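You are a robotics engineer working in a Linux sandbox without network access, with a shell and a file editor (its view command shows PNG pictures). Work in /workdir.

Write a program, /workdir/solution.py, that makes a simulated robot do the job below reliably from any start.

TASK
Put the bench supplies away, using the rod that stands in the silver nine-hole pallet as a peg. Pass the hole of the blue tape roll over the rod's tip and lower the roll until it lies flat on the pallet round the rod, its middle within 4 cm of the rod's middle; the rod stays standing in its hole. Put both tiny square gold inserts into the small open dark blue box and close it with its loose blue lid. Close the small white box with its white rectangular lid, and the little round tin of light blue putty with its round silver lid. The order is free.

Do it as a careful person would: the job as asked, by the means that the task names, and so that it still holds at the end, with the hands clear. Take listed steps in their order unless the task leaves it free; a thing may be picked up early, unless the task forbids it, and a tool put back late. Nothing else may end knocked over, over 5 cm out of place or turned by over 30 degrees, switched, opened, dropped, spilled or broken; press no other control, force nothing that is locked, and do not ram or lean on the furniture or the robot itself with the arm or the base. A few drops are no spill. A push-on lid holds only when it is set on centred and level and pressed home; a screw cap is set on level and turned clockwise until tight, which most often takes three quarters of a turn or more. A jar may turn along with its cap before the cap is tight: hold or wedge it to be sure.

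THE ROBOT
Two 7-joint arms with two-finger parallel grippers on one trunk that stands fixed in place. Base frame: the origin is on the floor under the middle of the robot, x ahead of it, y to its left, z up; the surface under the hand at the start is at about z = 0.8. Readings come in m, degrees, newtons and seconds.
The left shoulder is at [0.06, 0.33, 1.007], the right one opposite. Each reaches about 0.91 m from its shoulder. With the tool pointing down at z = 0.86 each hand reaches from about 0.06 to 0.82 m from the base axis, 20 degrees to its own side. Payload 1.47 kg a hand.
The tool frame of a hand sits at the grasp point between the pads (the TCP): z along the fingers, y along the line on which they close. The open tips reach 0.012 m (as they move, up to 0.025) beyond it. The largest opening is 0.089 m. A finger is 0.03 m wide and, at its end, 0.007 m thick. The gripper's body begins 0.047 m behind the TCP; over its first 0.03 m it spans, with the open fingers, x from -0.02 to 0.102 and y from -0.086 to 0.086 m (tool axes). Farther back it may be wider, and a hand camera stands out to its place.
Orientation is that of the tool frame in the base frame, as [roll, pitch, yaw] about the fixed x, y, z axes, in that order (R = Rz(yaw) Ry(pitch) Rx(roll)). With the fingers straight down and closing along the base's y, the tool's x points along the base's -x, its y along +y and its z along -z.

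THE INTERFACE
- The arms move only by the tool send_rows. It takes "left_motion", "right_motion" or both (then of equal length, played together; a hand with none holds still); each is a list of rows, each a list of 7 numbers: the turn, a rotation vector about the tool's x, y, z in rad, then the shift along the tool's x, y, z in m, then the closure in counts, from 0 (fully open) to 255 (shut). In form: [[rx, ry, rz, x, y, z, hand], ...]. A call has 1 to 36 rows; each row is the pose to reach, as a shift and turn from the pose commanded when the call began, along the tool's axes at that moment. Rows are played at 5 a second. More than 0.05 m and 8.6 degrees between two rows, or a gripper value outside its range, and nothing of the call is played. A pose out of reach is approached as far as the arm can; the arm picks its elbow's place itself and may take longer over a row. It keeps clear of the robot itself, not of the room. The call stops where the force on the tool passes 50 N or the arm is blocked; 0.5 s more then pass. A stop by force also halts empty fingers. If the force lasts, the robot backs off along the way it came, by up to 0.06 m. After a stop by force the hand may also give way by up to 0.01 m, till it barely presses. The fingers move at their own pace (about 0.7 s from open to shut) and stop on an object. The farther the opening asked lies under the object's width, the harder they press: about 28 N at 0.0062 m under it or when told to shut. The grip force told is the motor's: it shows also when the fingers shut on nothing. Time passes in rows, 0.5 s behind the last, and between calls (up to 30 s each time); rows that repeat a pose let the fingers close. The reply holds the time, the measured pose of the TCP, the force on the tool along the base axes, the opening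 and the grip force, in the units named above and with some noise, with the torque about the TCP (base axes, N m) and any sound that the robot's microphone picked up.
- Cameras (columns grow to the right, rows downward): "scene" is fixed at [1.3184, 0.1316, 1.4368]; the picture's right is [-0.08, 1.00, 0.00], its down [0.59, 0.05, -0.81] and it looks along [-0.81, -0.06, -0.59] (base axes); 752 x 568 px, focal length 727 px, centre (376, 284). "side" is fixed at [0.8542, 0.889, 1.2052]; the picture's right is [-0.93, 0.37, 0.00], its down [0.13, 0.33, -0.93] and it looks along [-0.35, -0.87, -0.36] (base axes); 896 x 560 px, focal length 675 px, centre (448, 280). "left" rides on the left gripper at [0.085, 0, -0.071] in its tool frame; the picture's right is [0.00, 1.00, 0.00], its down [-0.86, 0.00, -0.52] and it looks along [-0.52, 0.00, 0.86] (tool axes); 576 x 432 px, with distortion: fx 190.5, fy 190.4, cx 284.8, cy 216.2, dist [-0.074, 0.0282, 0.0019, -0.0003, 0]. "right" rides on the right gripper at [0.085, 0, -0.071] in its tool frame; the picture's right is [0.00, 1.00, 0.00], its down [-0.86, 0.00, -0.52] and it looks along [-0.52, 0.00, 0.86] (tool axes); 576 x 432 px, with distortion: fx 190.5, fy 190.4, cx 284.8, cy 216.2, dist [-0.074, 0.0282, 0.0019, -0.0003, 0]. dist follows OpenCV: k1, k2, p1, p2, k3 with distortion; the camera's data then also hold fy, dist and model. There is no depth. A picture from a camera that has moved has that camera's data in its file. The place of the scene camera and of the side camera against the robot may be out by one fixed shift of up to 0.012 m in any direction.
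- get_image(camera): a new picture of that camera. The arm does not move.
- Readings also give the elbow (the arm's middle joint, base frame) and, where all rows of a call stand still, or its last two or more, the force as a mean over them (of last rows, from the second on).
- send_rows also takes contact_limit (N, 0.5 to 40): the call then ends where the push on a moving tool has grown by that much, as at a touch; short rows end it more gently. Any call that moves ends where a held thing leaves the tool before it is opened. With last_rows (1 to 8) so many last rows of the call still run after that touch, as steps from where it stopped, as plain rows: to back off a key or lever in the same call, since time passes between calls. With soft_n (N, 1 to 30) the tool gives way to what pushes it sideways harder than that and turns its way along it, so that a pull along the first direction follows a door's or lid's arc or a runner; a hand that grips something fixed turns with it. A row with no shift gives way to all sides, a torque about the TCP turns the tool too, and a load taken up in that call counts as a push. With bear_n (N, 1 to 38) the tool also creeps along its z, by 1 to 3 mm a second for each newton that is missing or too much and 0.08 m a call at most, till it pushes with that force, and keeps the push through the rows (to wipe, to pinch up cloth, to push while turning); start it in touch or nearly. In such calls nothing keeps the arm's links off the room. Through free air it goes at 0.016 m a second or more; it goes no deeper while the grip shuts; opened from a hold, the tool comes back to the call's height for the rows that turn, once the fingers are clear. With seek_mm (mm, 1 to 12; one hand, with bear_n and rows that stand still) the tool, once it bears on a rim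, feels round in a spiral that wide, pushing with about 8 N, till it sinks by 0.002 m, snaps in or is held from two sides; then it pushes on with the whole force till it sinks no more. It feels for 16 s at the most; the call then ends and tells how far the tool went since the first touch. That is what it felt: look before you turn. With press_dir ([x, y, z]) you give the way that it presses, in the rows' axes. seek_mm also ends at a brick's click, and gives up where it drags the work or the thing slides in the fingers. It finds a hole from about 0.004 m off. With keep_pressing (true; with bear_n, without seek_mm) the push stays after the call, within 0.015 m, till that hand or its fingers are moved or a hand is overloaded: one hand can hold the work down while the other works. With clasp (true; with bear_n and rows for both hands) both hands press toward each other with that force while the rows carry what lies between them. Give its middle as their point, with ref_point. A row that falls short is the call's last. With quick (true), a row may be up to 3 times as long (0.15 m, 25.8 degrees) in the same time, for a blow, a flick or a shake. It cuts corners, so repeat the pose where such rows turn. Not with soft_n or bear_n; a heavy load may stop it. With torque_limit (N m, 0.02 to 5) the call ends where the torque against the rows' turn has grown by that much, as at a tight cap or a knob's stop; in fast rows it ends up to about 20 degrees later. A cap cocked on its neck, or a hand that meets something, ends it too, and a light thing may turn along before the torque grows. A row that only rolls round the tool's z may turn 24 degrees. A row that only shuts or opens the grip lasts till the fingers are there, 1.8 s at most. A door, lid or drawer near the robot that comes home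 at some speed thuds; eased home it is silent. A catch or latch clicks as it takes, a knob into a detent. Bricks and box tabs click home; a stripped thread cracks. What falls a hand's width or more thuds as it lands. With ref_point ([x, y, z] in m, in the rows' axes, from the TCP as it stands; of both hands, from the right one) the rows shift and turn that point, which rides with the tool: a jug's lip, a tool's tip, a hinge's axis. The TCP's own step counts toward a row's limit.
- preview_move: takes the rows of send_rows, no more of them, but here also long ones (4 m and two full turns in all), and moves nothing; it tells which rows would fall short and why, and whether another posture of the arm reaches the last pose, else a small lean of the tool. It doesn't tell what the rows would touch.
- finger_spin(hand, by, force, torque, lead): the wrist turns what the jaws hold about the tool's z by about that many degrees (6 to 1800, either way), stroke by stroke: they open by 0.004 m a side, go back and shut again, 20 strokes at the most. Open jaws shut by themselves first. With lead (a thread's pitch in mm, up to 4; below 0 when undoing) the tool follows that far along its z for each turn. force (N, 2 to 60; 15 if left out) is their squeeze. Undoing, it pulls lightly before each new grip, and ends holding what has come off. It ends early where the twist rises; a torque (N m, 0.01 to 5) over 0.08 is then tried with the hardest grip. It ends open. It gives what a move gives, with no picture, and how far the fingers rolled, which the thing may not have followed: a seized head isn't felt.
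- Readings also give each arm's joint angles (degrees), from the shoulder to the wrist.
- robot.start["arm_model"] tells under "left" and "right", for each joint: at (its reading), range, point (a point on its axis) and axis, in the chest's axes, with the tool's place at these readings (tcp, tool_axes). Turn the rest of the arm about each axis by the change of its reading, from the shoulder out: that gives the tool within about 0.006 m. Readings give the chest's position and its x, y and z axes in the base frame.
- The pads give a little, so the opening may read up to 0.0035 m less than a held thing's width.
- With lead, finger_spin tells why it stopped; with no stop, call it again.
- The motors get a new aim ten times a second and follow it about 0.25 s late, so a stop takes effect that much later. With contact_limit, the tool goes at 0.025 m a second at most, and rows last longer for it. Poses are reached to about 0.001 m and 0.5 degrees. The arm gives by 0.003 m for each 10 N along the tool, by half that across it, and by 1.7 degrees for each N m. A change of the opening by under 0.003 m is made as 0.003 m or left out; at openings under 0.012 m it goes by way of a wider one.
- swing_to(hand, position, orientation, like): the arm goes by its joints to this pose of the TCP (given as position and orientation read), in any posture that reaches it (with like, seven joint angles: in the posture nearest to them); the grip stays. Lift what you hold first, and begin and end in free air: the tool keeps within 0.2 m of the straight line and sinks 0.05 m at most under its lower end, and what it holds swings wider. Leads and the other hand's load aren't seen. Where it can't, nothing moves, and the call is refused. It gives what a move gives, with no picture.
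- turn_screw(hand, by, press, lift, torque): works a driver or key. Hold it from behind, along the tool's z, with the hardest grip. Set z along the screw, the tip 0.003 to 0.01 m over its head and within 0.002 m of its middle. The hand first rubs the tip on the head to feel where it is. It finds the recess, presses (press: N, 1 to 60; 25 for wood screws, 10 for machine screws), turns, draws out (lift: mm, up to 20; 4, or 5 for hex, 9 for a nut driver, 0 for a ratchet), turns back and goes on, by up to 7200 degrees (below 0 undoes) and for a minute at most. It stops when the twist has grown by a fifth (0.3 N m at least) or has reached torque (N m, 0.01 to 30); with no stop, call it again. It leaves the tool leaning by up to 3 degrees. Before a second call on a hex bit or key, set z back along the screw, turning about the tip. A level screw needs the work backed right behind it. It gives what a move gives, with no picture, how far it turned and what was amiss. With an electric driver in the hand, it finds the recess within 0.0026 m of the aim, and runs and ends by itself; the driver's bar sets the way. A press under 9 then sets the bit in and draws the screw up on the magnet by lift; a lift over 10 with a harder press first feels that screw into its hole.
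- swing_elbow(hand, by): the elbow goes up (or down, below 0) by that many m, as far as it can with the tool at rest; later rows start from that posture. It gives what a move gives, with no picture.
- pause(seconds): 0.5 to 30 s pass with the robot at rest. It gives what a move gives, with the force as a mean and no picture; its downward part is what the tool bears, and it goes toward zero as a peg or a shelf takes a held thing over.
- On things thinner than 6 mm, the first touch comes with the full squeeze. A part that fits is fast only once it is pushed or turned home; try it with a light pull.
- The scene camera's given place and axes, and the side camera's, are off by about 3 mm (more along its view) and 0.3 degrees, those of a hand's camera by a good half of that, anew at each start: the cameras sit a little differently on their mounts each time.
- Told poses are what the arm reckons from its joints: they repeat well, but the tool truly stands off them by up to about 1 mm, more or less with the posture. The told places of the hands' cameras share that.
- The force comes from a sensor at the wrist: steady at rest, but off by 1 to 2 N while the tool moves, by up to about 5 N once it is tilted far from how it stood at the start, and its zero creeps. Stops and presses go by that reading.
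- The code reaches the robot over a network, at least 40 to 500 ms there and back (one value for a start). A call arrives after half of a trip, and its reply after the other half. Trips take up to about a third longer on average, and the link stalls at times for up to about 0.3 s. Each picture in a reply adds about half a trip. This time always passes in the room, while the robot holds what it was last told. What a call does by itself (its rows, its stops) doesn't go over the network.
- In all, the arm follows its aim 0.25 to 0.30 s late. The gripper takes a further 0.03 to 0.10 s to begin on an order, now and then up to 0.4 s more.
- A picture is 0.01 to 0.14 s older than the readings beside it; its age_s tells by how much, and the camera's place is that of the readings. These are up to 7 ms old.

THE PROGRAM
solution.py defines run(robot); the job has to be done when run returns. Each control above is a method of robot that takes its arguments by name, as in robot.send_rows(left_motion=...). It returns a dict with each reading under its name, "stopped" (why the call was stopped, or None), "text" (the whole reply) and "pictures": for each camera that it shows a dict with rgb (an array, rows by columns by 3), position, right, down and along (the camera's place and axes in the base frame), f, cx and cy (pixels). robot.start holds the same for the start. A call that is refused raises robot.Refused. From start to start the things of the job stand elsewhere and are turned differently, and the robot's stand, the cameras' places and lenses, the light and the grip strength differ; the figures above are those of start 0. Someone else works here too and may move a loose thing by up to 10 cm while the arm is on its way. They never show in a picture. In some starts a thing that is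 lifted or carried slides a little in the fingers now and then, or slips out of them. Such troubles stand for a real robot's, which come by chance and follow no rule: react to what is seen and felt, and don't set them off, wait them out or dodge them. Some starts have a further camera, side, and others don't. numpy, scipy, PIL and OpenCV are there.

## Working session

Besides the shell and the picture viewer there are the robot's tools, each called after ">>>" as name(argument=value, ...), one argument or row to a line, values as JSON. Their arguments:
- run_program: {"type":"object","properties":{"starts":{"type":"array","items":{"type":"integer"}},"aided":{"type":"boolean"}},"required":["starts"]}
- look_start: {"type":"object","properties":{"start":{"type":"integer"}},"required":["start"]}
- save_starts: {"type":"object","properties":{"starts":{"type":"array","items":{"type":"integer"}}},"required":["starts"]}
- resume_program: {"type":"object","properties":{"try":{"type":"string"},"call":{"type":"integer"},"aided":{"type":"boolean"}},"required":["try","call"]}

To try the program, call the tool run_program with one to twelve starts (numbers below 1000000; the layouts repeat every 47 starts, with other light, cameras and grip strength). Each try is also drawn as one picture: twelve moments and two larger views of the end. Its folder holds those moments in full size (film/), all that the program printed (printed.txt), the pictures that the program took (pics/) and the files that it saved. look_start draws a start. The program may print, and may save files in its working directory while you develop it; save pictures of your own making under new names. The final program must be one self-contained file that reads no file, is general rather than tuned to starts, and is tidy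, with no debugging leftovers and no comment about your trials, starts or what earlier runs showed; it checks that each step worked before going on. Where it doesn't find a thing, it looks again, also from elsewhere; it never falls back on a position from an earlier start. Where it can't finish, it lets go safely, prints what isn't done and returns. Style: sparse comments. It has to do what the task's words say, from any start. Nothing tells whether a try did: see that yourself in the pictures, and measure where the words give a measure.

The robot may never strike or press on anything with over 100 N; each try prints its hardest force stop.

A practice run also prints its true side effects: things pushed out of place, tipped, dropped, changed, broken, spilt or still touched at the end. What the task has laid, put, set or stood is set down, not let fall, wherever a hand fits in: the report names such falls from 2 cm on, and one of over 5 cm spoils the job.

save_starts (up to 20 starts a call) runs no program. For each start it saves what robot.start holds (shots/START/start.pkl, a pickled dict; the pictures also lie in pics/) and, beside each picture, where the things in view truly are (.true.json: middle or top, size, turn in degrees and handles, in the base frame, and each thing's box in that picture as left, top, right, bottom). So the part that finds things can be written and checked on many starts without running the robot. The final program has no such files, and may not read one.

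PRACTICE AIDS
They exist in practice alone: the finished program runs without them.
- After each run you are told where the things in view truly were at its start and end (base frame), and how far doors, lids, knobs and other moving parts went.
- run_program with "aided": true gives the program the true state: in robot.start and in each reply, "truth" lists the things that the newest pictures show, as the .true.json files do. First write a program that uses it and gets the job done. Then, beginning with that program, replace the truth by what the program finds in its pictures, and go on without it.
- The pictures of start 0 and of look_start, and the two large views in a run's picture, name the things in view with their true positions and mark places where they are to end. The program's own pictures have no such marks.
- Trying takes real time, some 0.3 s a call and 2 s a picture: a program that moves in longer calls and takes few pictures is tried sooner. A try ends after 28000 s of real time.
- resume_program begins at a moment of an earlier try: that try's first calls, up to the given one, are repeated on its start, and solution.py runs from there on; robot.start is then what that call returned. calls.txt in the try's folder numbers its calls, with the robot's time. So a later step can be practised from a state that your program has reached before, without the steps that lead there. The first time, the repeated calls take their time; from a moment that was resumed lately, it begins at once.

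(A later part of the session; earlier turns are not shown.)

```bash
cd /workdir && cat src/vision.py
```

```text
"""Put the bench supplies away: tape roll on the rod, inserts in their box, three lids on."""
from contextlib import suppress
from copy import copy
from dataclasses import dataclass, replace
from functools import cached_property, lru_cache, partial
from itertools import product

import cv2
import numpy as np
from scipy import ndimage
from scipy.spatial.transform import Rotation

BENCH = 0.8
UP = np.array([0.0, 0.0, 1.0])


# ---------------------------------------------------------------- geometry

def rotation(vector):
    return Rotation.from_rotvec(vector).as_matrix()


def rotation_vector(R):
    return Rotation.from_matrix(R).as_rotvec()


def spin(degrees):
    c, s = np.cos(np.radians(degrees)), np.sin(np.radians(degrees))
    return np.array([[c, -s, 0], [s, c, 0], [0, 0, 1]])


def bearing(v):
    return np.degrees(np.arctan2(v[1], v[0]))


def nearest_angle(angle, to, period=360):
    return to + (angle - to + period / 2) % period - period / 2


def apart(a, b):
    return np.hypot(a[0] - b[0], a[1] - b[1])


def ramp(x, low, high):
    return np.clip((x - low) / (high - low), 0, 1)


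def rectangle(width, length):
    return np.array([[1, 1], [-1, 1], [-1, -1], [1, -1]]) * [width / 2, length / 2]


def circle(diameter, corners=48):
    a = np.arange(corners) * 2 * np.pi / corners
    return np.c_[np.cos(a), np.sin(a)] * diameter / 2


def raised(polygon, z):
    return np.c_[polygon, np.full(len(polygon), z)]


# ---------------------------------------------------------------- the things

@dataclass(frozen=True, eq=False)
class Kind:
    size: tuple
    tint: str
    period: int = 0     # the turn after which it looks the same; 0 if round
    wall: float = 0     # of a thing that is open at the top
    solid: bool = True  # whether its whole silhouette shows in its tint
    loops: tuple = ()   # further edges as (polygon, depth under the top), the tint to their left
    sure: tuple = (0.6, 0.5)  # the least share of edges and of tint that a sighting needs

    @property
    def footprint(self):
        return rectangle(*self.size[:2]) if self.period else circle(self.size[0])


HOLES = np.array(list(product((-0.042, 0, 0.042), repeat=2)))
CORNERS = circle(0.03, 16) @ spin(11.25)[:2, :2]
PLATE = [CORNERS + 0.0553 * np.sign(CORNERS), *(circle(0.017, 8)[::-1] + hole for hole in HOLES)]

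PALLET = Kind((0.14, 0.14, 0.065), "white", 90, solid=False, sure=(0.48, 0),
              loops=tuple((polygon, 0) for polygon in PLATE))
ROD = Kind((0.01, 0.01, 0.08), "white")
TAPE = Kind((0.112, 0.112, 0.025), "azure", wall=0.019, loops=((circle(0.082)[::-1], 0),))
BLUE_BOX = Kind((0.031, 0.047, 0.047), "navy", 180, 0.002,
                loops=((rectangle(0.027, 0.043)[::-1], 0),))
WHITE_BOX = Kind((0.031, 0.053, 0.044), "white", 180, 0.002,
                 loops=((rectangle(0.027, 0.049)[::-1], 0),))
TIN = Kind((0.038, 0.038, 0.011), "cyan", solid=False, loops=((circle(0.0385), 0),))
BLUE_LID = Kind((0.035, 0.051, 0.012), "navy", 180)
WHITE_LID = Kind((0.035, 0.057, 0.012), "white", 180)
TIN_LID = Kind((0.046, 0.046, 0.0064), "white", solid=False, sure=(0.56, 0.1),
               loops=((circle(0.0456), 0.002), (circle(0.032, 32), 0)))
INSERT = Kind((0.0127, 0.0127, 0.0048), "gold", 90, solid=False, sure=(0.82, 0),
              loops=((rectangle(0.0124, 0.0124), 0),))

KINDS = {"pallet": PALLET, "tape roll": TAPE, "white box": WHITE_BOX, "blue box": BLUE_BOX,
         "putty tin": TIN, "white lid": WHITE_LID, "blue lid": BLUE_LID, "tin lid": TIN_LID,
         "first insert": INSERT, "second insert": INSERT}


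@dataclass(frozen=True, eq=False)
class Thing:
    kind: Kind
    middle: np.ndarray
    axes: np.ndarray
    match: float = 0.0

    @classmethod
    def resting(cls, kind, xy, yaw=0.0, on=BENCH):
        return cls(kind, np.array([xy[0], xy[1], on + kind.size[2] / 2]), spin(yaw))

    @property
    def yaw(self):
        return bearing(self.axes[:, 0])

    @property
    def tilt(self):
        return round(np.degrees(np.arccos(np.clip(self.axes[2, 2], -1, 1))))

    @cached_property
    def corners(self):
        outline, half = self.kind.footprint, self.kind.size[2] / 2
        return np.r_[raised(outline, half), raised(outline, -half)] @ self.axes.T + self.middle

    @property
    def top(self):
        return self.corners[:, 2].max()

    @property
    def bottom(self):
        return self.corners[:, 2].min()

    @property
    def flat_on_bench(self):
        return self.tilt == 0 and abs(self.bottom - BENCH) < 0.002

    def aside(self, points):
        """Level distance of points from the thing, below zero over or under it."""
        size = self.kind.size
        offset = abs((points - self.middle) @ spin(self.yaw)[:, :2])
        if self.kind.period:
            x, y = offset[..., 0] - size[0] / 2, offset[..., 1] - size[1] / 2
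            distance = np.where((x > 0) & (y > 0), np.hypot(x, y), np.maximum(x, y))
        else:
            distance = np.hypot(offset[..., 0], offset[..., 1]) - size[0] / 2
        return np.maximum(distance, -distance - self.kind.wall) if self.kind.wall else distance

    def edges(self, eye, spacing=0.002):
        """Points and directions of the edges that show from the eye."""
        half = self.kind.size[2] / 2
        eye = (eye - self.middle) @ self.axes
        loops = [raised(polygon, half - depth) for polygon, depth in self.kind.loops]
        lines = [np.stack([loop, np.roll(loop, -1, 0)], 1) for loop in loops]
        if self.tilt > 60:
            lines = []
        if self.kind.solid or not lines:
            a = self.kind.footprint
            b = np.roll(a, -1, 0)
            side = (((b - a)[:, ::-1] * [1, -1] * (eye[:2] - a)).sum(1) > 0).astype(int)
            for p, q, sense in ((raised(a, half), raised(b, half), int(eye[2] > half) - side),
                                (raised(a, -half), raised(b, -half), side - int(eye[2] < -half)),
                                (raised(a, half), raised(a, -half), side - np.roll(side, 1))):
                lines += [np.stack([p, q], 1)[sense > 0], np.stack([q, p], 1)[sense < 0]]
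        start, end = np.concatenate(lines).transpose(1, 0, 2)
        length = np.linalg.norm(end - start, axis=1)
        count = np.maximum(np.round(length / spacing).astype(int) - 1, 1)
        line = np.repeat(np.arange(len(count)), count)
        share = (np.arange(len(line)) - (np.cumsum(count) - count)[line] + 1) / (count[line] + 1)
        points = start[line] + (end - start)[line] * share[:, None]
        directions = ((end - start) / length[:, None])[line]
        return points @ self.axes.T + self.middle, directions @ self.axes.T


# ---------------------------------------------------------------- the gripper's shape

def finger_reach(gap):
    """How far the tips stand beyond the TCP; they swing on 55 mm links."""
    return np.sqrt(0.055 ** 2 - (gap / 2 - 0.009) ** 2) - 0.03


def gripper_blocks(gap):
    """Lowest and highest corner of each block in the tool frame: fingers, palm, the rest."""
    tip, pad = finger_reach(gap), gap / 2
    finger = np.array([[[-0.016, pad, tip - 0.042], [0.016, pad + 0.007, tip]],
                       [[-0.009, pad, tip - 0.042], [0.009, pad + 0.013, tip - 0.008]],
                       [[-0.016, pad, tip - 0.06], [0.016, pad + 0.02, tip - 0.034]],
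                       [[-0.012, pad, tip - 0.075], [0.012, pad + 0.042, tip - 0.048]]])
    body = np.array([[[-0.022, -0.055, -0.077], [0.022, 0.055, -0.047]],
                     [[-0.042, -0.055, -0.15], [0.042, 0.055, -0.077]],
                     [[0.04, -0.017, -0.11], [0.103, 0.017, -0.06]],
                     [[-0.065, -0.018, -0.125], [-0.03, 0.018, -0.078]],
                     [[-0.125, -0.055, -0.3], [0.05, 0.055, -0.195]]])
    return np.r_[finger, finger * [1, -1, 1], body]


@lru_cache(maxsize=None)
def gripper_points(gap, spacing=0.011):
    """Points on the faces of the gripper that can come lowest."""
    points = []
    for low, high in gripper_blocks(gap):
        step = spacing / 5 if high[2] == finger_reach(gap) else spacing
        counts = np.ceil(abs(high - low) / step).astype(int) + 1
        grid = np.array(list(product(*map(np.linspace, low, high, counts))))
        points.append(grid[(grid[:, 0] == low[0]) | (grid[:, 2] == high[2])])
    return np.concatenate(points)


def clearance(points, things):
    return min((np.maximum(thing.aside(points), points[:, 2] - thing.top).min()
                for thing in things), default=1.0)


def lift_needed(points, things, margin, floor=BENCH, over=None):
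    """How far the points must rise to stay over the floor and a margin away from the things."""
    level = np.full(points.shape[:-1], floor)
    for thing in things:
        near = thing.aside(points) < margin
        level[near] = np.maximum(level[near], thing.top + (over or margin))
    return (level - points[..., 2]).max(-1)


# ---------------------------------------------------------------- seeing

EDGE_COLOURS = {"white": (0.33, 0.33, 0.33), "navy": (-0.8, -0.8, 1.6), "azure": (-1.2, 0, 1.2),
                "cyan": (0, 0.5, 0.5), "gold": (1.3, 0.7, -1.5)}


class View:
    """A picture in units of the bench's grey, with the camera that took it."""

    def __init__(self, picture, mount=None):
        self.picture = picture
        self.on_hand = mount is not None
        self.mount = mount if self.on_hand else np.zeros(6)
        self.told_axes = np.array([picture["right"], picture["down"], picture["along"]]).T
        rgb = np.asarray(picture["rgb"], np.float32)
        rows = len(rgb)
        part = rgb[:rows // 2] if self.on_hand else rgb[rows // 3:]
        part = part[::4, ::4].reshape(-1, 3)
        level = part.mean(1)
        grey = part[(np.ptp(part, axis=1) < 0.35 * level) & (level > 15) & (level < 140)]
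        grey = np.median(grey, axis=0) if len(grey) > 50 else np.full(3, 70, np.float32)
        self.image = np.minimum(rgb / grey, 255 / grey.max())
        self.clear = np.zeros(rgb.shape[:2], np.float32)
        self.clear[3:-3, 3:-3] = 1
        self.cache = {}

    @property
    def eye(self):
        return self.picture["position"] + self.told_axes @ self.mount[:3]

    @property
    def axes(self):
        return self.told_axes @ rotation(self.mount[3:])

    def project(self, points):
        p = self.picture
        c = (points - self.eye) @ self.axes
        depth = np.maximum(c[..., 2], 0.3 * np.hypot(c[..., 0], c[..., 1]) + 1e-6)
        x, y = c[..., 0] / depth, c[..., 1] / depth
        k1, k2, p1, p2, k3 = p.get("dist", np.zeros(5))
        r2 = x * x + y * y
        s = 1 + r2 * (k1 + r2 * (k2 + r2 * k3))
        u = x * s + 2 * p1 * x * y + p2 * (r2 + 2 * x * x)
        v = y * s + 2 * p2 * x * y + p1 * (r2 + 2 * y * y)
        return np.stack([p["f"] * u + p["cx"], p.get("fy", p["f"]) * v + p["cy"]], -1) - 0.5

    def hide(self, points):
        hull = cv2.convexHull(np.round(self.project(points)).astype(np.int32))
        cv2.fillConvexPoly(self.clear, hull, 0)

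    def hide_thing(self, thing, down_to=np.inf):
        corners = thing.middle + 1.08 * (thing.corners - thing.middle)
        if thing.kind is not TAPE:
            self.hide(np.r_[corners, np.minimum(corners, [np.inf, np.inf, down_to])])
            return
        inner = (thing.corners - thing.middle) @ thing.axes * [0.62, 0.62, 1]
        rims = np.r_[corners, inner @ thing.axes.T + thing.middle].reshape(4, -1, 3)
        for k in range(rims.shape[1]):
            self.hide(np.r_[rims[:, k - 1], rims[:, k]])

    def without(self, things, over=BENCH):
        """The same view, less the things that stand higher than a level."""
        view = copy(self)
        view.clear = self.clear.copy()
        for thing in things:
            if thing.top > over + 0.003:
                view.hide_thing(thing, BENCH)
        return view

    def shows(self, points):
        return sample(self.clear, self.project(points))

    def channel(self, tint):
        if ("channel", tint) not in self.cache:
            self.cache["channel", tint] = self.image @ np.float32(EDGE_COLOURS[tint])
        return self.cache["channel", tint]

    def slopes(self, tint):
        if ("slopes", tint) not in self.cache:
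            down, right = np.gradient(cv2.GaussianBlur(self.channel(tint), (0, 0), 0.8))
            norm = np.sqrt(down ** 2 + right ** 2 + 0.12 ** 2)
            self.cache["slopes", tint] = np.dstack([right / norm, down / norm])
        return self.cache["slopes", tint]

    def tinted(self, tint):
        """How well each pixel has this colour, from 0 to 1."""
        if ("tinted", tint) not in self.cache:
            r, g, b = cv2.split(cv2.GaussianBlur(self.image, (0, 0), 0.7))
            most = np.maximum(np.maximum(r, g), b) + 0.15
            red, blue = (r - g) / most, (b - g) / most
            self.cache["tinted", tint] = {
                "white": lambda: ramp(np.minimum(r, b), 1.2, 2.2) * ramp(abs(red - blue), 0.3, 0.2),
                "navy": lambda: ramp(blue, 0.3, 0.45),
                "azure": lambda: ramp(blue, 0.15, 0.25) * ramp(blue, 0.52, 0.44) * ramp(b, 1, 1.5),
                "cyan": lambda: ramp(-red, 0.17, 0.25) * ramp(g, 1.2, 1.8),
                "gold": lambda: ramp(-blue, 0.12, 0.28) * ramp(-blue - 1.4 * red, 0, 0.08),
            }[tint]()
        return self.cache["tinted", tint]

    def tint_share(self, thing):
        kind = thing.kind
        ring = kind.footprint * (1 - kind.wall / kind.size[0] * 0.8 if kind.wall else 0.7)
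        ring = raised(np.r_[ring, (ring + np.roll(ring, 1, 0)) / 2], kind.size[2] / 2)
        points = ring @ thing.axes.T + thing.middle
        return np.average(sample(self.tinted(kind.tint), self.project(points)),
                          weights=self.shows(points) + 1e-6)

    def outline(self, thing, spacing=0.002):
        """The thing's edge points, their pixels, and the normals that lead out of its tint."""
        points, directions = thing.edges(self.eye, spacing)
        pixels, ahead = self.project(np.stack([points, points + 1e-4 * directions]))
        along = ahead - pixels
        along /= np.linalg.norm(along, axis=1, keepdims=True) + 1e-12
        return points, pixels, along[:, ::-1] * [-1, 1]


def sample(image, pixels):
    grid = pixels.astype(np.float32).reshape(-1, pixels.shape[-2], 2)
    values = cv2.remap(image, grid, None, cv2.INTER_LINEAR)
    return values.reshape(pixels.shape[:-1] + image.shape[2:])


def measure_edges(view, thing, span):
    """Offsets in pixels from the thing's outline to the picture's edges, and their Jacobian.

    Columns: shift and turn of the thing, swelling of its edges, shift and turn of the camera."""
    points, pixels, normals = view.outline(thing)
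    shown = sample(view.clear, pixels) > 0.99
    if shown.sum() < 4:
        return np.zeros(0), np.zeros(0), np.zeros((0, 13))
    points, pixels, normals = points[shown], pixels[shown], normals[shown]
    steps = np.arange(-span - 1.5, span + 1.6, 0.25)
    line = pixels[:, None] + steps[:, None] * normals[:, None]
    beside = (normals[:, ::-1] * [-1, 1])[:, None]
    profile = np.mean([sample(view.channel(thing.kind.tint), line + k * beside)
                       for k in (-0.8, 0, 0.8)], axis=0)
    drop = -4 * ndimage.gaussian_filter1d(profile, 2.2, axis=1, order=1, mode="nearest")
    peak = (drop > np.roll(drop, 1, 1)) & (drop >= np.roll(drop, -1, 1)) & (abs(steps) <= span)
    merit = peak * np.minimum(drop, 0.3 + 0.3 * drop) / (1 + (steps / span) ** 2)
    index, best = np.arange(len(drop)), np.clip(merit.argmax(1), 1, len(steps) - 2)
    before, at, after = (drop[index, best + k] for k in (-1, 0, 1))
    offset = steps[best] + 0.125 * (after - before) / np.maximum(2 * at - before - after, 1e-6)
    strength = ramp(at, 0.04, 0.16) * peak[index, best]
    moved = view.project(points + 1e-5 * np.eye(3)[:, None])
    pull = ((moved - pixels) * normals).sum(-1).T / 1e-5
    jacobian = np.c_[pull, np.cross(points - thing.middle, pull), np.ones(len(pull)),
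                     -pull @ view.axes, -np.cross(points - view.eye, pull) @ view.axes]
    return np.where(strength > 0, offset, 0), strength, jacobian


ON_BENCH = (0.02, 0.02, 0.0003, 1e-5, 1e-5, 0.5)


def refine(thing, views, give=ON_BENCH, frame=np.eye(3), spans=(6, 4, 3, 2, 2)):
    """Fit the pose to the edges; give is the expected error in each shift and turn of frame."""
    if not thing.kind.period:
        give = (*give[:5], 1e-5)
    both = np.kron(np.eye(2), frame)
    prior = np.eye(7) / 0.3 ** 2
    prior[:6, :6] = both @ np.diag(np.power(give, -2.0)) @ both.T
    state, fitted = np.zeros(7), thing
    for span in spans:
        offset, strength, jacobian = map(np.concatenate, zip(
            *(measure_edges(view, fitted, span) for view in views)))
        if len(offset) < 8:
            return replace(thing, match=0.0)
        jacobian, step = jacobian[:, :7], np.zeros(7)
        offset = offset - state[6]
        for scale in (0.7, 0.4, 0.25, 0.2):
            weight = strength / (1 + ((offset - jacobian @ step) / (scale * span)) ** 2) / 0.5 ** 2
            step = np.linalg.solve(jacobian.T * weight @ jacobian + prior,
                                   jacobian.T @ (weight * offset) - prior @ state)
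        state += step
        match = np.mean(strength * ramp(abs(offset - jacobian @ step), 1.6, 0.8))
        fitted = Thing(thing.kind, thing.middle + state[:3],
                       rotation(state[3:6]) @ thing.axes, match)
    return fitted


def refit_held(load, view, axes):
    """A gripped thing can slide along the pads and turn between them."""
    sag = 0.05 if load.kind is TAPE else 1e-5
    firm = refine(load, [view], (0.002, 0.002, 0.0003 + sag / 20, sag, 0.003, 1e-5), axes)
    stayed = np.linalg.norm(firm.middle - load.middle) < 0.0015 + sag / 10
    if stayed and firm.match > 0.9:
        return firm
    fits = [(firm.match + (0.08 if stayed else -0.03), firm)]
    for drop, turn in product((0, 0.004, 0.008, -0.004), (0, 0.2, -0.2, 0.4, -0.4)):
        guess = Thing(load.kind, load.middle - drop * UP, rotation(turn * axes[:, 1]) @ load.axes)
        fit = refine(guess, [view], (0.004, 0.002, 0.003, sag, 0.1, 1e-5), axes)
        fits.append((fit.match - 8 * abs(drop) - 0.25 * abs(fit.axes[2] - load.axes[2]).sum(), fit))
    best = max(fits, key=lambda pair: pair[0])[1]
    if best is not firm or best.match < 0.5: note("   refit", firm.match, stayed, "->", best.match, (best.middle - load.middle) @ axes, np.degrees(rotation_vector(best.axes @ load.axes.T) @ axes))  # DEV
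    return best if best.match > 0.42 else replace(load, match=0.0)


def colour_spots(guess, views, radius, count):
    """Places around the guess where the views agree on a patch of its colour and size."""
    kind, centre, cell = guess.kind, guess.middle, 0.003
    span = np.arange(-radius - 0.03, radius + 0.03, cell)
    x, y = np.meshgrid(centre[0] + span, centre[1] + span)
    plane = np.dstack([x, y, np.full_like(x, centre[2] + 0.3 * kind.size[2])])
    width = np.mean(kind.size[:2]) / cell
    total, weight = 0, 0.5
    for view in views:
        pixels = view.project(plane)
        shown = sample(view.clear, pixels) * (1 if view.on_hand else 0.5)
        patch = sample(view.tinted(kind.tint), pixels)
        if kind.wall:
            plug = cv2.getStructuringElement(cv2.MORPH_ELLIPSE, (int(kind.size[0] / cell) | 1,) * 2)
            patch = cv2.morphologyEx(patch * (shown > 0), cv2.MORPH_CLOSE, plug)
        total, weight = total + shown * patch, weight + shown
    mean = total / weight
    blob = cv2.GaussianBlur(mean, (0, 0), 0.3 * width) - cv2.GaussianBlur(mean, (0, 0), 0.7 * width)
    peak = (blob == ndimage.maximum_filter(blob, int(0.6 * width) + 3)) & (blob > 0.015)
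    peak &= np.hypot(x - centre[0], y - centre[1]) < radius
    return raised(plane[peak][np.argsort(-blob[peak])[:count], :2], centre[2])


def best_overlay(guess, views):
    """Slide and turn the guess to where its outline lies best on the edges of all views."""
    kind, cell = guess.kind, 0.002
    side = np.arange(-9, 10) * cell
    shifts = raised(np.array(list(product(side, side))), 0)
    period = 360 if guess.tilt else kind.period or 1
    turns = np.arange(0, period, np.clip(0.3 / kind.size[1], 8 if guess.tilt else 3, 10))
    poses = [replace(guess, axes=spin(turn) @ guess.axes) for turn in turns]
    total, weight = np.zeros((len(poses), len(side), len(side))), 0.3
    for view in views:
        shown = view.shows(guess.corners).mean() * (1 if view.on_hand else 0.5)
        if shown < 0.3:
            continue
        slide = view.project(guess.middle + shifts) - view.project(guess.middle)
        scores = []
        for pose in poses:
            _, pixels, normals = view.outline(pose, max(0.003, kind.size[1] / 12))
            slopes = sample(view.slopes(kind.tint), pixels + slide[:, None])
            scores.append(slopes.reshape(len(slide), -1) @ -normals.ravel() / len(normals))
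        scores = np.reshape(scores, total.shape)
        slack = 3 if view.on_hand else 13
        total += shown * (0.8 * ndimage.maximum_filter(scores, (1, slack, slack)) + 0.2 * scores)
        weight += shown
    turn, shift = divmod(total.argmax(), len(shifts))
    return replace(poses[turn], middle=guess.middle + shifts[shift], match=total.max() / weight)


def search(guess, views, radius, count=6):
    """Candidates around the guess that lie as high and as level as it does, the best first."""
    found = [best_overlay(replace(guess, middle=spot), views)
             for spot in colour_spots(guess, views, radius, count)]
    return sorted(found, key=lambda thing: -thing.match)


def confirm(guess, views, share=0.3):
    """The guess fitted in the nearest view that plainly shows that share of it, or None."""
    for view in sorted(views, key=lambda view: np.linalg.norm(view.eye - guess.middle)):
        if view.on_hand and apart(view.eye, guess.middle) < 0.33:
            fitted = refine(guess, [view])
            shown = sample(view.clear, view.outline(fitted)[1])
            edges, tint = guess.kind.sure
            if (shown.sum() > share * min(len(shown), 130)
                    and fitted.match > edges and view.tint_share(fitted) >= tint):
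                return replace(fitted, middle=np.r_[fitted.middle[:2], guess.middle[2]])
    return None


def fit_all_round(guess, views):
    """The guess fitted in all the views at once; its match is low unless they show it plainly."""
    fitted = refine(guess, views, (0.02, 0.02, 1e-5, 1e-5, 1e-5, 0.5) if guess.flat_on_bench
                    else (0.01, 0.01, 0.004, 0.1, 0.1, 0.3))
    shown = np.array([sample(view.clear, view.outline(fitted)[1]).mean() for view in views])
    tint = shown @ [view.tint_share(fitted) for view in views] / (shown.sum() + 1e-6)
    plain = ramp(shown.sum(), 0.2, 1.2) * (tint >= 0.6 * guess.kind.sure[1])
    return replace(fitted, match=fitted.match * plain)


def fallen_fits(kind, views, place, others):
    """Merit and pose of each way in which a thing may have come to rest around the place."""
    flat, axes = Thing.resting(kind, place), np.eye(3)[:1 + kind.period // 180]
    ways = [(0, flat, 0.25, 3), (-0.25, Thing.resting(kind, place, on=BENCH + 0.022), 0.2, 2)]
    for tilt, axis in product((18, 32, 46, 59, 74, 90), axes):
        turned = replace(flat, axes=rotation(np.radians(tilt) * axis))
        leaning = replace(turned, middle=turned.middle + (BENCH - turned.bottom) * UP)
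        ways.append((-0.25, leaning, 0.2, 2))
    for other, turn in product(others, (0 * UP, *0.35 * axes)):
        if apart(other.middle, place) < 0.25 and other.kind.size[0] > 0.02:
            perched = replace(Thing.resting(kind, other.middle, on=other.top), axes=rotation(turn))
            ways.append((-0.1, perched, 0.75 * other.kind.size[1], 1))
    views = [view.without([other for other in others if other.kind is kind]) for view in views]
    for bonus, way, radius, count in ways:
        shown = [view.without(others, way.top - kind.size[2]) for view in views]
        for guess in search(way, shown, radius, count):
            fitted = fit_all_round(guess, shown)
            if fitted.match > max(kind.sure[0], 0.45 - bonus):
                yield fitted.match + bonus, fitted


def gold_inside(box, view):
    """The share of the box's floor that shows gold."""
    half = np.array(box.kind.size) / 2 - 0.004
    floor = np.array(list(product(*np.linspace(-half[:2], half[:2], 20).T, [0.002 - half[2]])))
    pixels = view.project(floor @ box.axes.T + box.middle)
    red, _, blue = sample(cv2.GaussianBlur(view.image, (0, 0), 1.2), pixels).T
    return np.mean(red > 0.9 * blue + 0.02)


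MOUNT_GIVE = np.array([0.002] * 3 + [0.004] * 3)


def calibrate(mount, things, views):
    """Correct a hand camera's mount, in place, so that its views agree on where things lie."""
    things = list(things)
    give = np.r_[MOUNT_GIVE, np.tile([0.02, 0.02, 0.5, 0.3], len(things))]
    swell = np.zeros(len(things))
    for span in (5, 4, 3, 2, 2):
        offsets, weights, rows = [], [], []
        for (k, thing), view in product(enumerate(things), views):
            offset, strength, jacobian = measure_edges(view, thing, span)
            if len(offset) and strength.mean() > 0.6:
                row = np.zeros((len(offset), len(give)))
                row[:, :6] = jacobian[:, 7:]
                row[:, 6 + 4 * k:10 + 4 * k] = jacobian[:, [0, 1, 5, 6]]
                rows.append(row)
                offsets.append(offset - swell[k])
                weights.append(strength * min(1, 30 / len(offset)))
        if not rows:
            break
        offset, strength, jacobian = map(np.concatenate, (offsets, weights, rows))
        step, known = np.zeros(len(give)), np.r_[mount, np.zeros(len(give) - 6)]
        for scale in (0.7, 0.4, 0.25, 0.2):
            weight = strength / (1 + ((offset - jacobian @ step) / (scale * span)) ** 2) / 0.5 ** 2
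            step = np.linalg.solve(jacobian.T * weight @ jacobian + np.diag(give ** -2.0),
                                   jacobian.T @ (weight * offset) - known / give ** 2)
        mount += step[:6]
        for k, (x, y, turn, more) in enumerate(step[6:].reshape(-1, 4)):
            swell[k] += more
            things[k] = replace(things[k], middle=things[k].middle + [x, y, 0],
                                axes=rotation(turn * UP) @ things[k].axes)


def rod_in(pallet, hole):
    return Thing.resting(ROD, pallet.middle + pallet.axes[:, :2] @ hole, on=pallet.top)


def rod_contrast(rod, views):
    """How clearly the views show two upright edges where the rod would stand."""
    line = rod.middle + np.outer(np.linspace(-0.03, 0.035, 30), UP)
    total, weight = 0, 1
    for view in views:
        across = np.cross(rod.middle - view.eye, UP)
        across /= np.linalg.norm(across)
        band = line + np.linspace(-0.009, 0.009, 19)[:, None, None] * across
        profile = np.log(sample(view.channel("white"), view.project(band)) + 0.3)
        steps = abs(ndimage.uniform_filter1d(profile[2:] - profile[:-2], 7, axis=1))
        both = np.minimum(steps[:7].max(0), steps[-7:].max(0))
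        shown = view.shows(line) * min(np.linalg.norm(np.ptp(view.project(line), axis=0)), 40)
        total, weight = total + shown @ np.minimum(both, 0.5), weight + shown.sum()
    return total / weight / 0.5
```

```bash
cd /workdir && cat src/arms.py; cat src/dev.py; cat build.py
```

```text
# ---------------------------------------------------------------- the arms

UPRIGHT = [0, -20, 0, 108, 0, 92, 0]  # joint angles with the elbow over the shoulder
CAMERA = np.array([0.085, 0.0, -0.071])
GAPS = (0, 0.008, 0.0141, 0.0189, 0.0368, 0.0541, 0.072, 0.0888)
CLOSURES = (255, 230, 215, 200, 150, 100, 50, 0)


class Trouble(Exception):
    """A step went wrong and has to be begun again."""


def tool_axes(heading, lean, roll=180.0):
    return Rotation.from_euler("xyz", [roll, -lean, heading], degrees=True).as_matrix()


@dataclass(frozen=True, eq=False)
class Pose:
    """The camera's side of the hand points along heading, and the fingers lean that way."""
    position: np.ndarray
    heading: float
    lean: float
    roll: float = 180.0

    @classmethod
    def bringing(cls, offset, point, heading, lean):
        """The pose that brings a point of the tool frame to a point of the room."""
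        return cls(point - tool_axes(heading, lean) @ offset, heading, lean)

    @cached_property
    def axes(self):
        return tool_axes(self.heading, self.lean, self.roll)

    @property
    def wrist(self):
        return self.position - 0.247 * self.axes[:, 2]

    @property
    def numbers(self):
        return np.r_[self.position, self.heading, self.lean]

    def shifted(self, by):
        return Pose(self.position + by, self.heading, self.lean)

    def lifted(self, by):
        return self.shifted(by * UP)

    def to_room(self, points):
        return points @ self.axes.T + self.position

    def carry(self, held):
        return replace(held, middle=self.to_room(held.middle), axes=self.axes @ held.axes)

    def take(self, thing):
        return replace(thing, middle=(thing.middle - self.position) @ self.axes,
                       axes=self.axes.T @ thing.axes)

    def steps_to(self, other, step):
        change = other.numbers - self.numbers
        count = int(max(np.linalg.norm(change[:3]) / step, np.linalg.norm(change[3:]) / 7.8)) + 1
        rows = np.linspace(self.numbers, other.numbers, count + 1)[1:]
        return [Pose(row[:3], *row[3:]) for row in rows]

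    def near(self, other, distance, angle):
        change = other.numbers - self.numbers
        return np.linalg.norm(change[:3]) < distance and np.linalg.norm(change[3:]) < angle


class Arm:
    def __init__(self, robot, readings, name):
        self.robot, self.readings, self.name = robot, readings, name
        self.side = 1 if name == "left" else -1
        self.shoulder = readings["chest position"] + np.array([0.06, 0.33 * self.side, 0])
        self.rest = Pose(np.array([0.42, 0.33 * self.side, 1.14]), 0, 0)
        self.rightmost = 0  # the azimuth up to which the room is known to be free
        self.unreached = []
        self.mount = np.zeros(6)
        self.opening = GAPS[-1]
        self.held = None

    def read(self, key):
        return self.readings[f"{self.name}_{key}"]

    @property
    def pose(self):
        position = np.array(self.read("position"))
        roll, pitch, yaw = self.read("orientation")
        forearm = bearing(position - self.read("elbow"))
        unwound = forearm + self.side * self.read("joint angles")[6]
        return Pose(position, nearest_angle(yaw, unwound), -pitch, roll)

    @property
    def gripping(self):
        return self.opening == 0 and self.read("finger_gap") > 0.003

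    def azimuth(self, point):
        return bearing(point - self.shoulder)

    def stretch(self, pose):
        """Distance from the shoulder to the end of the forearm."""
        along, span = pose.axes[:, 2], pose.wrist - self.shoulder
        return np.hypot(span @ along, np.linalg.norm(np.cross(span, along)) - 0.076)

    def overhang(self, pose):
        """Degrees by which the forearm, which bows out to the right, leaves the free room."""
        elbow = (pose.position - 0.6 * pose.axes[:, 2] - self.shoulder) @ spin(self.rightmost)
        swung = -140 * elbow[1] * ramp(pose.lean, 24, 42)
        return max(self.rightmost + 4 - self.azimuth(pose.wrist), swung, 0)

    def strain(self, pose, limit=0.638):
        """A cost that grows toward the limits of the arm."""
        stretch, twist = self.stretch(pose), pose.heading - self.azimuth(pose.position)
        sway = np.sin(np.radians(pose.lean)) * np.sin(np.radians(twist))
        radius = apart(pose.wrist, self.shoulder)
        if not 0.19 < stretch < limit or radius < 0.22 or abs(twist) > 125:
            return np.inf
        return (3 * ramp(stretch, 0.59, 0.64) ** 2 + 2 * ramp(radius, 0.34, 0.22) ** 2
                + (twist / 110) ** 2 + (sway / 0.4) ** 2 + (self.overhang(pose) / 3) ** 2
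                + 5 * sum(pose.near(goal, 0.12, 15) for goal in self.unreached))

    def rows(self, poses):
        here, closure = self.pose, np.interp(self.opening, GAPS, CLOSURES)
        return [np.r_[rotation_vector(here.axes.T @ pose.axes),
                      (pose.position - here.position) @ here.axes, closure].tolist()
                for pose in poses]

    def call(self, control, **arguments):
        reply = control(**arguments)
        self.readings.update(reply)
        if self.held and not self.gripping:
            raise Trouble("it slipped from the fingers")
        return reply

    def send(self, poses, **guard):
        return self.call(self.robot.send_rows, **{f"{self.name}_motion": self.rows(poses)}, **guard)

    def follow(self, poses, step=0.04):
        """Go through free air."""
        way = [pose for a, b in zip([self.pose, *poses], poses) for pose in a.steps_to(b, step)]
        arrived = all(self.glide(way[k:k + 20], 0.04) for k in range(0, len(way), 20))
        if not (arrived and (self.pose.near(way[-1], 0.003, 2) or self.glide(way[-1:], 0.015))):
            self.unreached.append(way[-1])
            raise Trouble(f"the {self.name} arm did not get there")

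    def glide(self, way, slack):
        reply = self.send(self.pose.steps_to(way[0], 0.048) + way[1:])
        if "leant on" in reply["text"] and self.overhang(self.pose):
            self.rightmost += 5
            return False
        return not reply["stopped"] and self.pose.near(way[-1], slack, 6)

    def move(self, pose, step=0.04):
        self.follow([pose], step)

    def feel(self, pose, step=0.005, force=3.0):
        """Go toward the pose until something is touched; tells whether it was."""
        way = self.pose.steps_to(pose, step)
        return any(self.send(way[k:k + 36], contact_limit=force)["stopped"]
                   for k in range(0, len(way), 36))

    def press(self, force, **more):
        """Bear straight down; tells whether something snapped home."""
        here = self.pose
        reply = self.send([here] * 6, bear_n=force, press_dir=(-UP @ here.axes).tolist(), **more)
        push = max(self.read("wrist_force")[2], 0)
        eased = self.send([self.pose.lifted(0.0003 * push)])
        return "snap" in f"{reply.get('heard')} {eased.get('heard')}"

    def grip(self, opening):
        self.opening, self.held = opening, None
        self.send([self.pose] * 2)

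    def keep_elbow_up(self):
        elbow = (self.read("elbow") - self.shoulder) @ spin(self.azimuth(self.pose.position))
        if self.side * elbow[1] > 0.07:
            note("elbow", elbow)  # DEV
            with suppress(self.robot.Refused):
                self.call(self.robot.swing_elbow, hand=self.name, by=0.1)

    def swing_to_rest(self):
        self.call(self.robot.swing_to, hand=self.name, position=self.rest.position.tolist(),
                  orientation=[180, 0, 0], like=UPRIGHT)

    def picture(self):
        self.call(self.robot.pause, seconds=0.5)
        return View(self.robot.get_image(camera=self.name)["pictures"][self.name], self.mount)

    def look(self):
        """A view without the hand and its load; the load's seat in the hand is measured anew."""
        view, pose = self.picture(), self.pose
        if self.held:
            self.held = pose.take(refit_held(pose.carry(self.held), view, pose.axes))
            view.hide_thing(pose.carry(self.held))
        for block in gripper_blocks(self.read("finger_gap"))[:9]:
            view.hide(pose.to_room(np.array(list(product(*block.T)))))
        return view

    def body(self, spacing=0.011):
        """Points of the hand and its load in the tool frame."""
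        points = gripper_points(round(max(self.read("finger_gap"), self.opening), 3), spacing)
        return np.r_[points, self.held.corners] if self.held else points


# ---- development only
import pickle, time, traceback
_LOG, _PICS, _STATE = [], [], {"t": 0, "n": 0, "truth": {}, "last": {}, "elbow": 0}
_ALL = []
_NAMES = {'masking tape': 'tape roll', 'aluminium rod pallet': 'pallet', 'insert box': 'blue box', 'label box': 'white box', 'putty tin': 'putty tin', 'putty tin lid': 'tin lid', 'insert box lid': 'blue lid', 'label box lid': 'white lid', 'carbide rod blank': 'rod', 'square carbide insert': 'insert'}
def _fmt(x):
    if isinstance(x, (float, np.floating)): return ('%.4f' % x).replace('0.', '.', 1) if abs(x) < 1 else '%.3f' % x if abs(x) < 1.5 else '%.1f' % x
    if isinstance(x, (np.ndarray, list, tuple)): return '[' + ' '.join(map(_fmt, x)) + ']'
    return str(x)
def note(*a): _LOG.append('%3d %5.1f ' % (_STATE["n"], _STATE["t"]) + ' '.join(map(_fmt, a)))
def _true(name, near):
    c = _STATE["truth"].get('insert' if 'insert' in name else name)
    return min(c, key=lambda t: apart(t['centre'], near)) if c else None
def note_things(job, tag):
    out = []
    for n, t in [*job.things.items(), *(('rod', r) for r in job.rods[:1])]:
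        u = _true(n, t.middle)
        out.append('%s %.2f' % (n, t.match) + (' %.0fmm' % (1000 * apart(u['centre'], t.middle)) if u else _fmt(t.middle[:2])))
    note(tag, '; '.join(out), 'MISSING' if len(job.things) < len(KINDS) else '')
def note_place(job, arm, target):
    load = arm.pose.carry(arm.held); name = next(n for n, k in KINDS.items() if k is load.kind)
    box = job.things[target]; a, b = _true(name, load.middle), _true(target, box.middle)
    if a and b:
        R = spin(arm.pose.heading)
        note('   err load', (load.middle - a['centre']) @ R, 'box', (box.middle - b['centre']) @ R, 'tilt', a['tilt'], float(np.degrees(np.arccos(min(1, load.axes[2, 2])))))
class _Robot:
    def __init__(s, robot):
        s.r, s.start, s.Refused = robot, robot.start, robot.Refused
        s.take(robot.start)
    def take(s, rep):
        _STATE["t"] = rep.get('time_s', _STATE["t"])
        _STATE["last"].update({k: v for k, v in rep.items() if k not in ('pictures', 'text')})
        fresh = {}
        for t in rep.get('truth') or []:
            if t['name'] in _NAMES: fresh.setdefault(_NAMES[t['name']], []).append(t)
        if 'insert' in fresh: fresh['insert'] += _STATE["truth"].get('insert', [])[:40]
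        _STATE["truth"].update(fresh)
        if 'right_elbow' in rep: _ALL.append((_STATE['n'], {k: v for k, v in rep.items() if k.startswith(('left_', 'right_'))}))
        if 'right_elbow' in rep: _STATE["elbow"] = min(_STATE["elbow"], rep['right_elbow'][1])
    def __getattr__(s, name):
        def call(**kw):
            rep = getattr(s.r, name)(**kw)
            _STATE["n"] += 1
            s.take(rep)
            if name == 'get_image': _PICS.append((_STATE["n"], kw['camera'], dict(_STATE["last"])))
            odd = {k: v for k, v in rep.items() if k not in s.start and not any(w in k for w in ('mean force', 'joints allow', 'taken', 'truth', 'stopped in row', 'heard', 'so far'))}
            if rep.get('heard', 'snap') != 'snap': odd['heard'] = rep['heard']
            if odd or (rep.get('stopped') and 'as much as was asked' not in rep['stopped']): note('  >>', name, {k: v for k, v in kw.items() if k in ('bear_n', 'seek_mm')}, (rep.get('stopped') or '').split(';')[0][-40:], str(odd).replace('tool went since the first touch', 'went')[:200])
            return rep
        return call
_run, _print = run, print
def print(*a):
    note('PRINT', *a); _print(*a)
def run(robot):
    t0 = time.process_time()
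    try:
        _run(_Robot(robot))
    except Exception:
        print(traceback.format_exc()[-700:])
    note('end cpu', time.process_time() - t0, 'elbow', _STATE["elbow"])
    open('notes.txt', 'w').write('\n'.join(_LOG) + '\n')
    pickle.dump(_ALL, open('all.pkl', 'wb'))
    pickle.dump(_PICS, open('looks.pkl', 'wb'))
import sys
final='final' in sys.argv
s=''.join(open(f'src/{p}.py').read() for p in ('vision','arms','job'))
if final: s=''.join(l for l in s.splitlines(True) if '# DEV' not in l)
else:
    s+=open('src/dev.py').read()
    for extra in sys.argv[1:]: s+=open(extra).read()
open('solution.py','w').write(s); compile(s,'solution.py','exec'); print(len(s.splitlines()),'lines')
```

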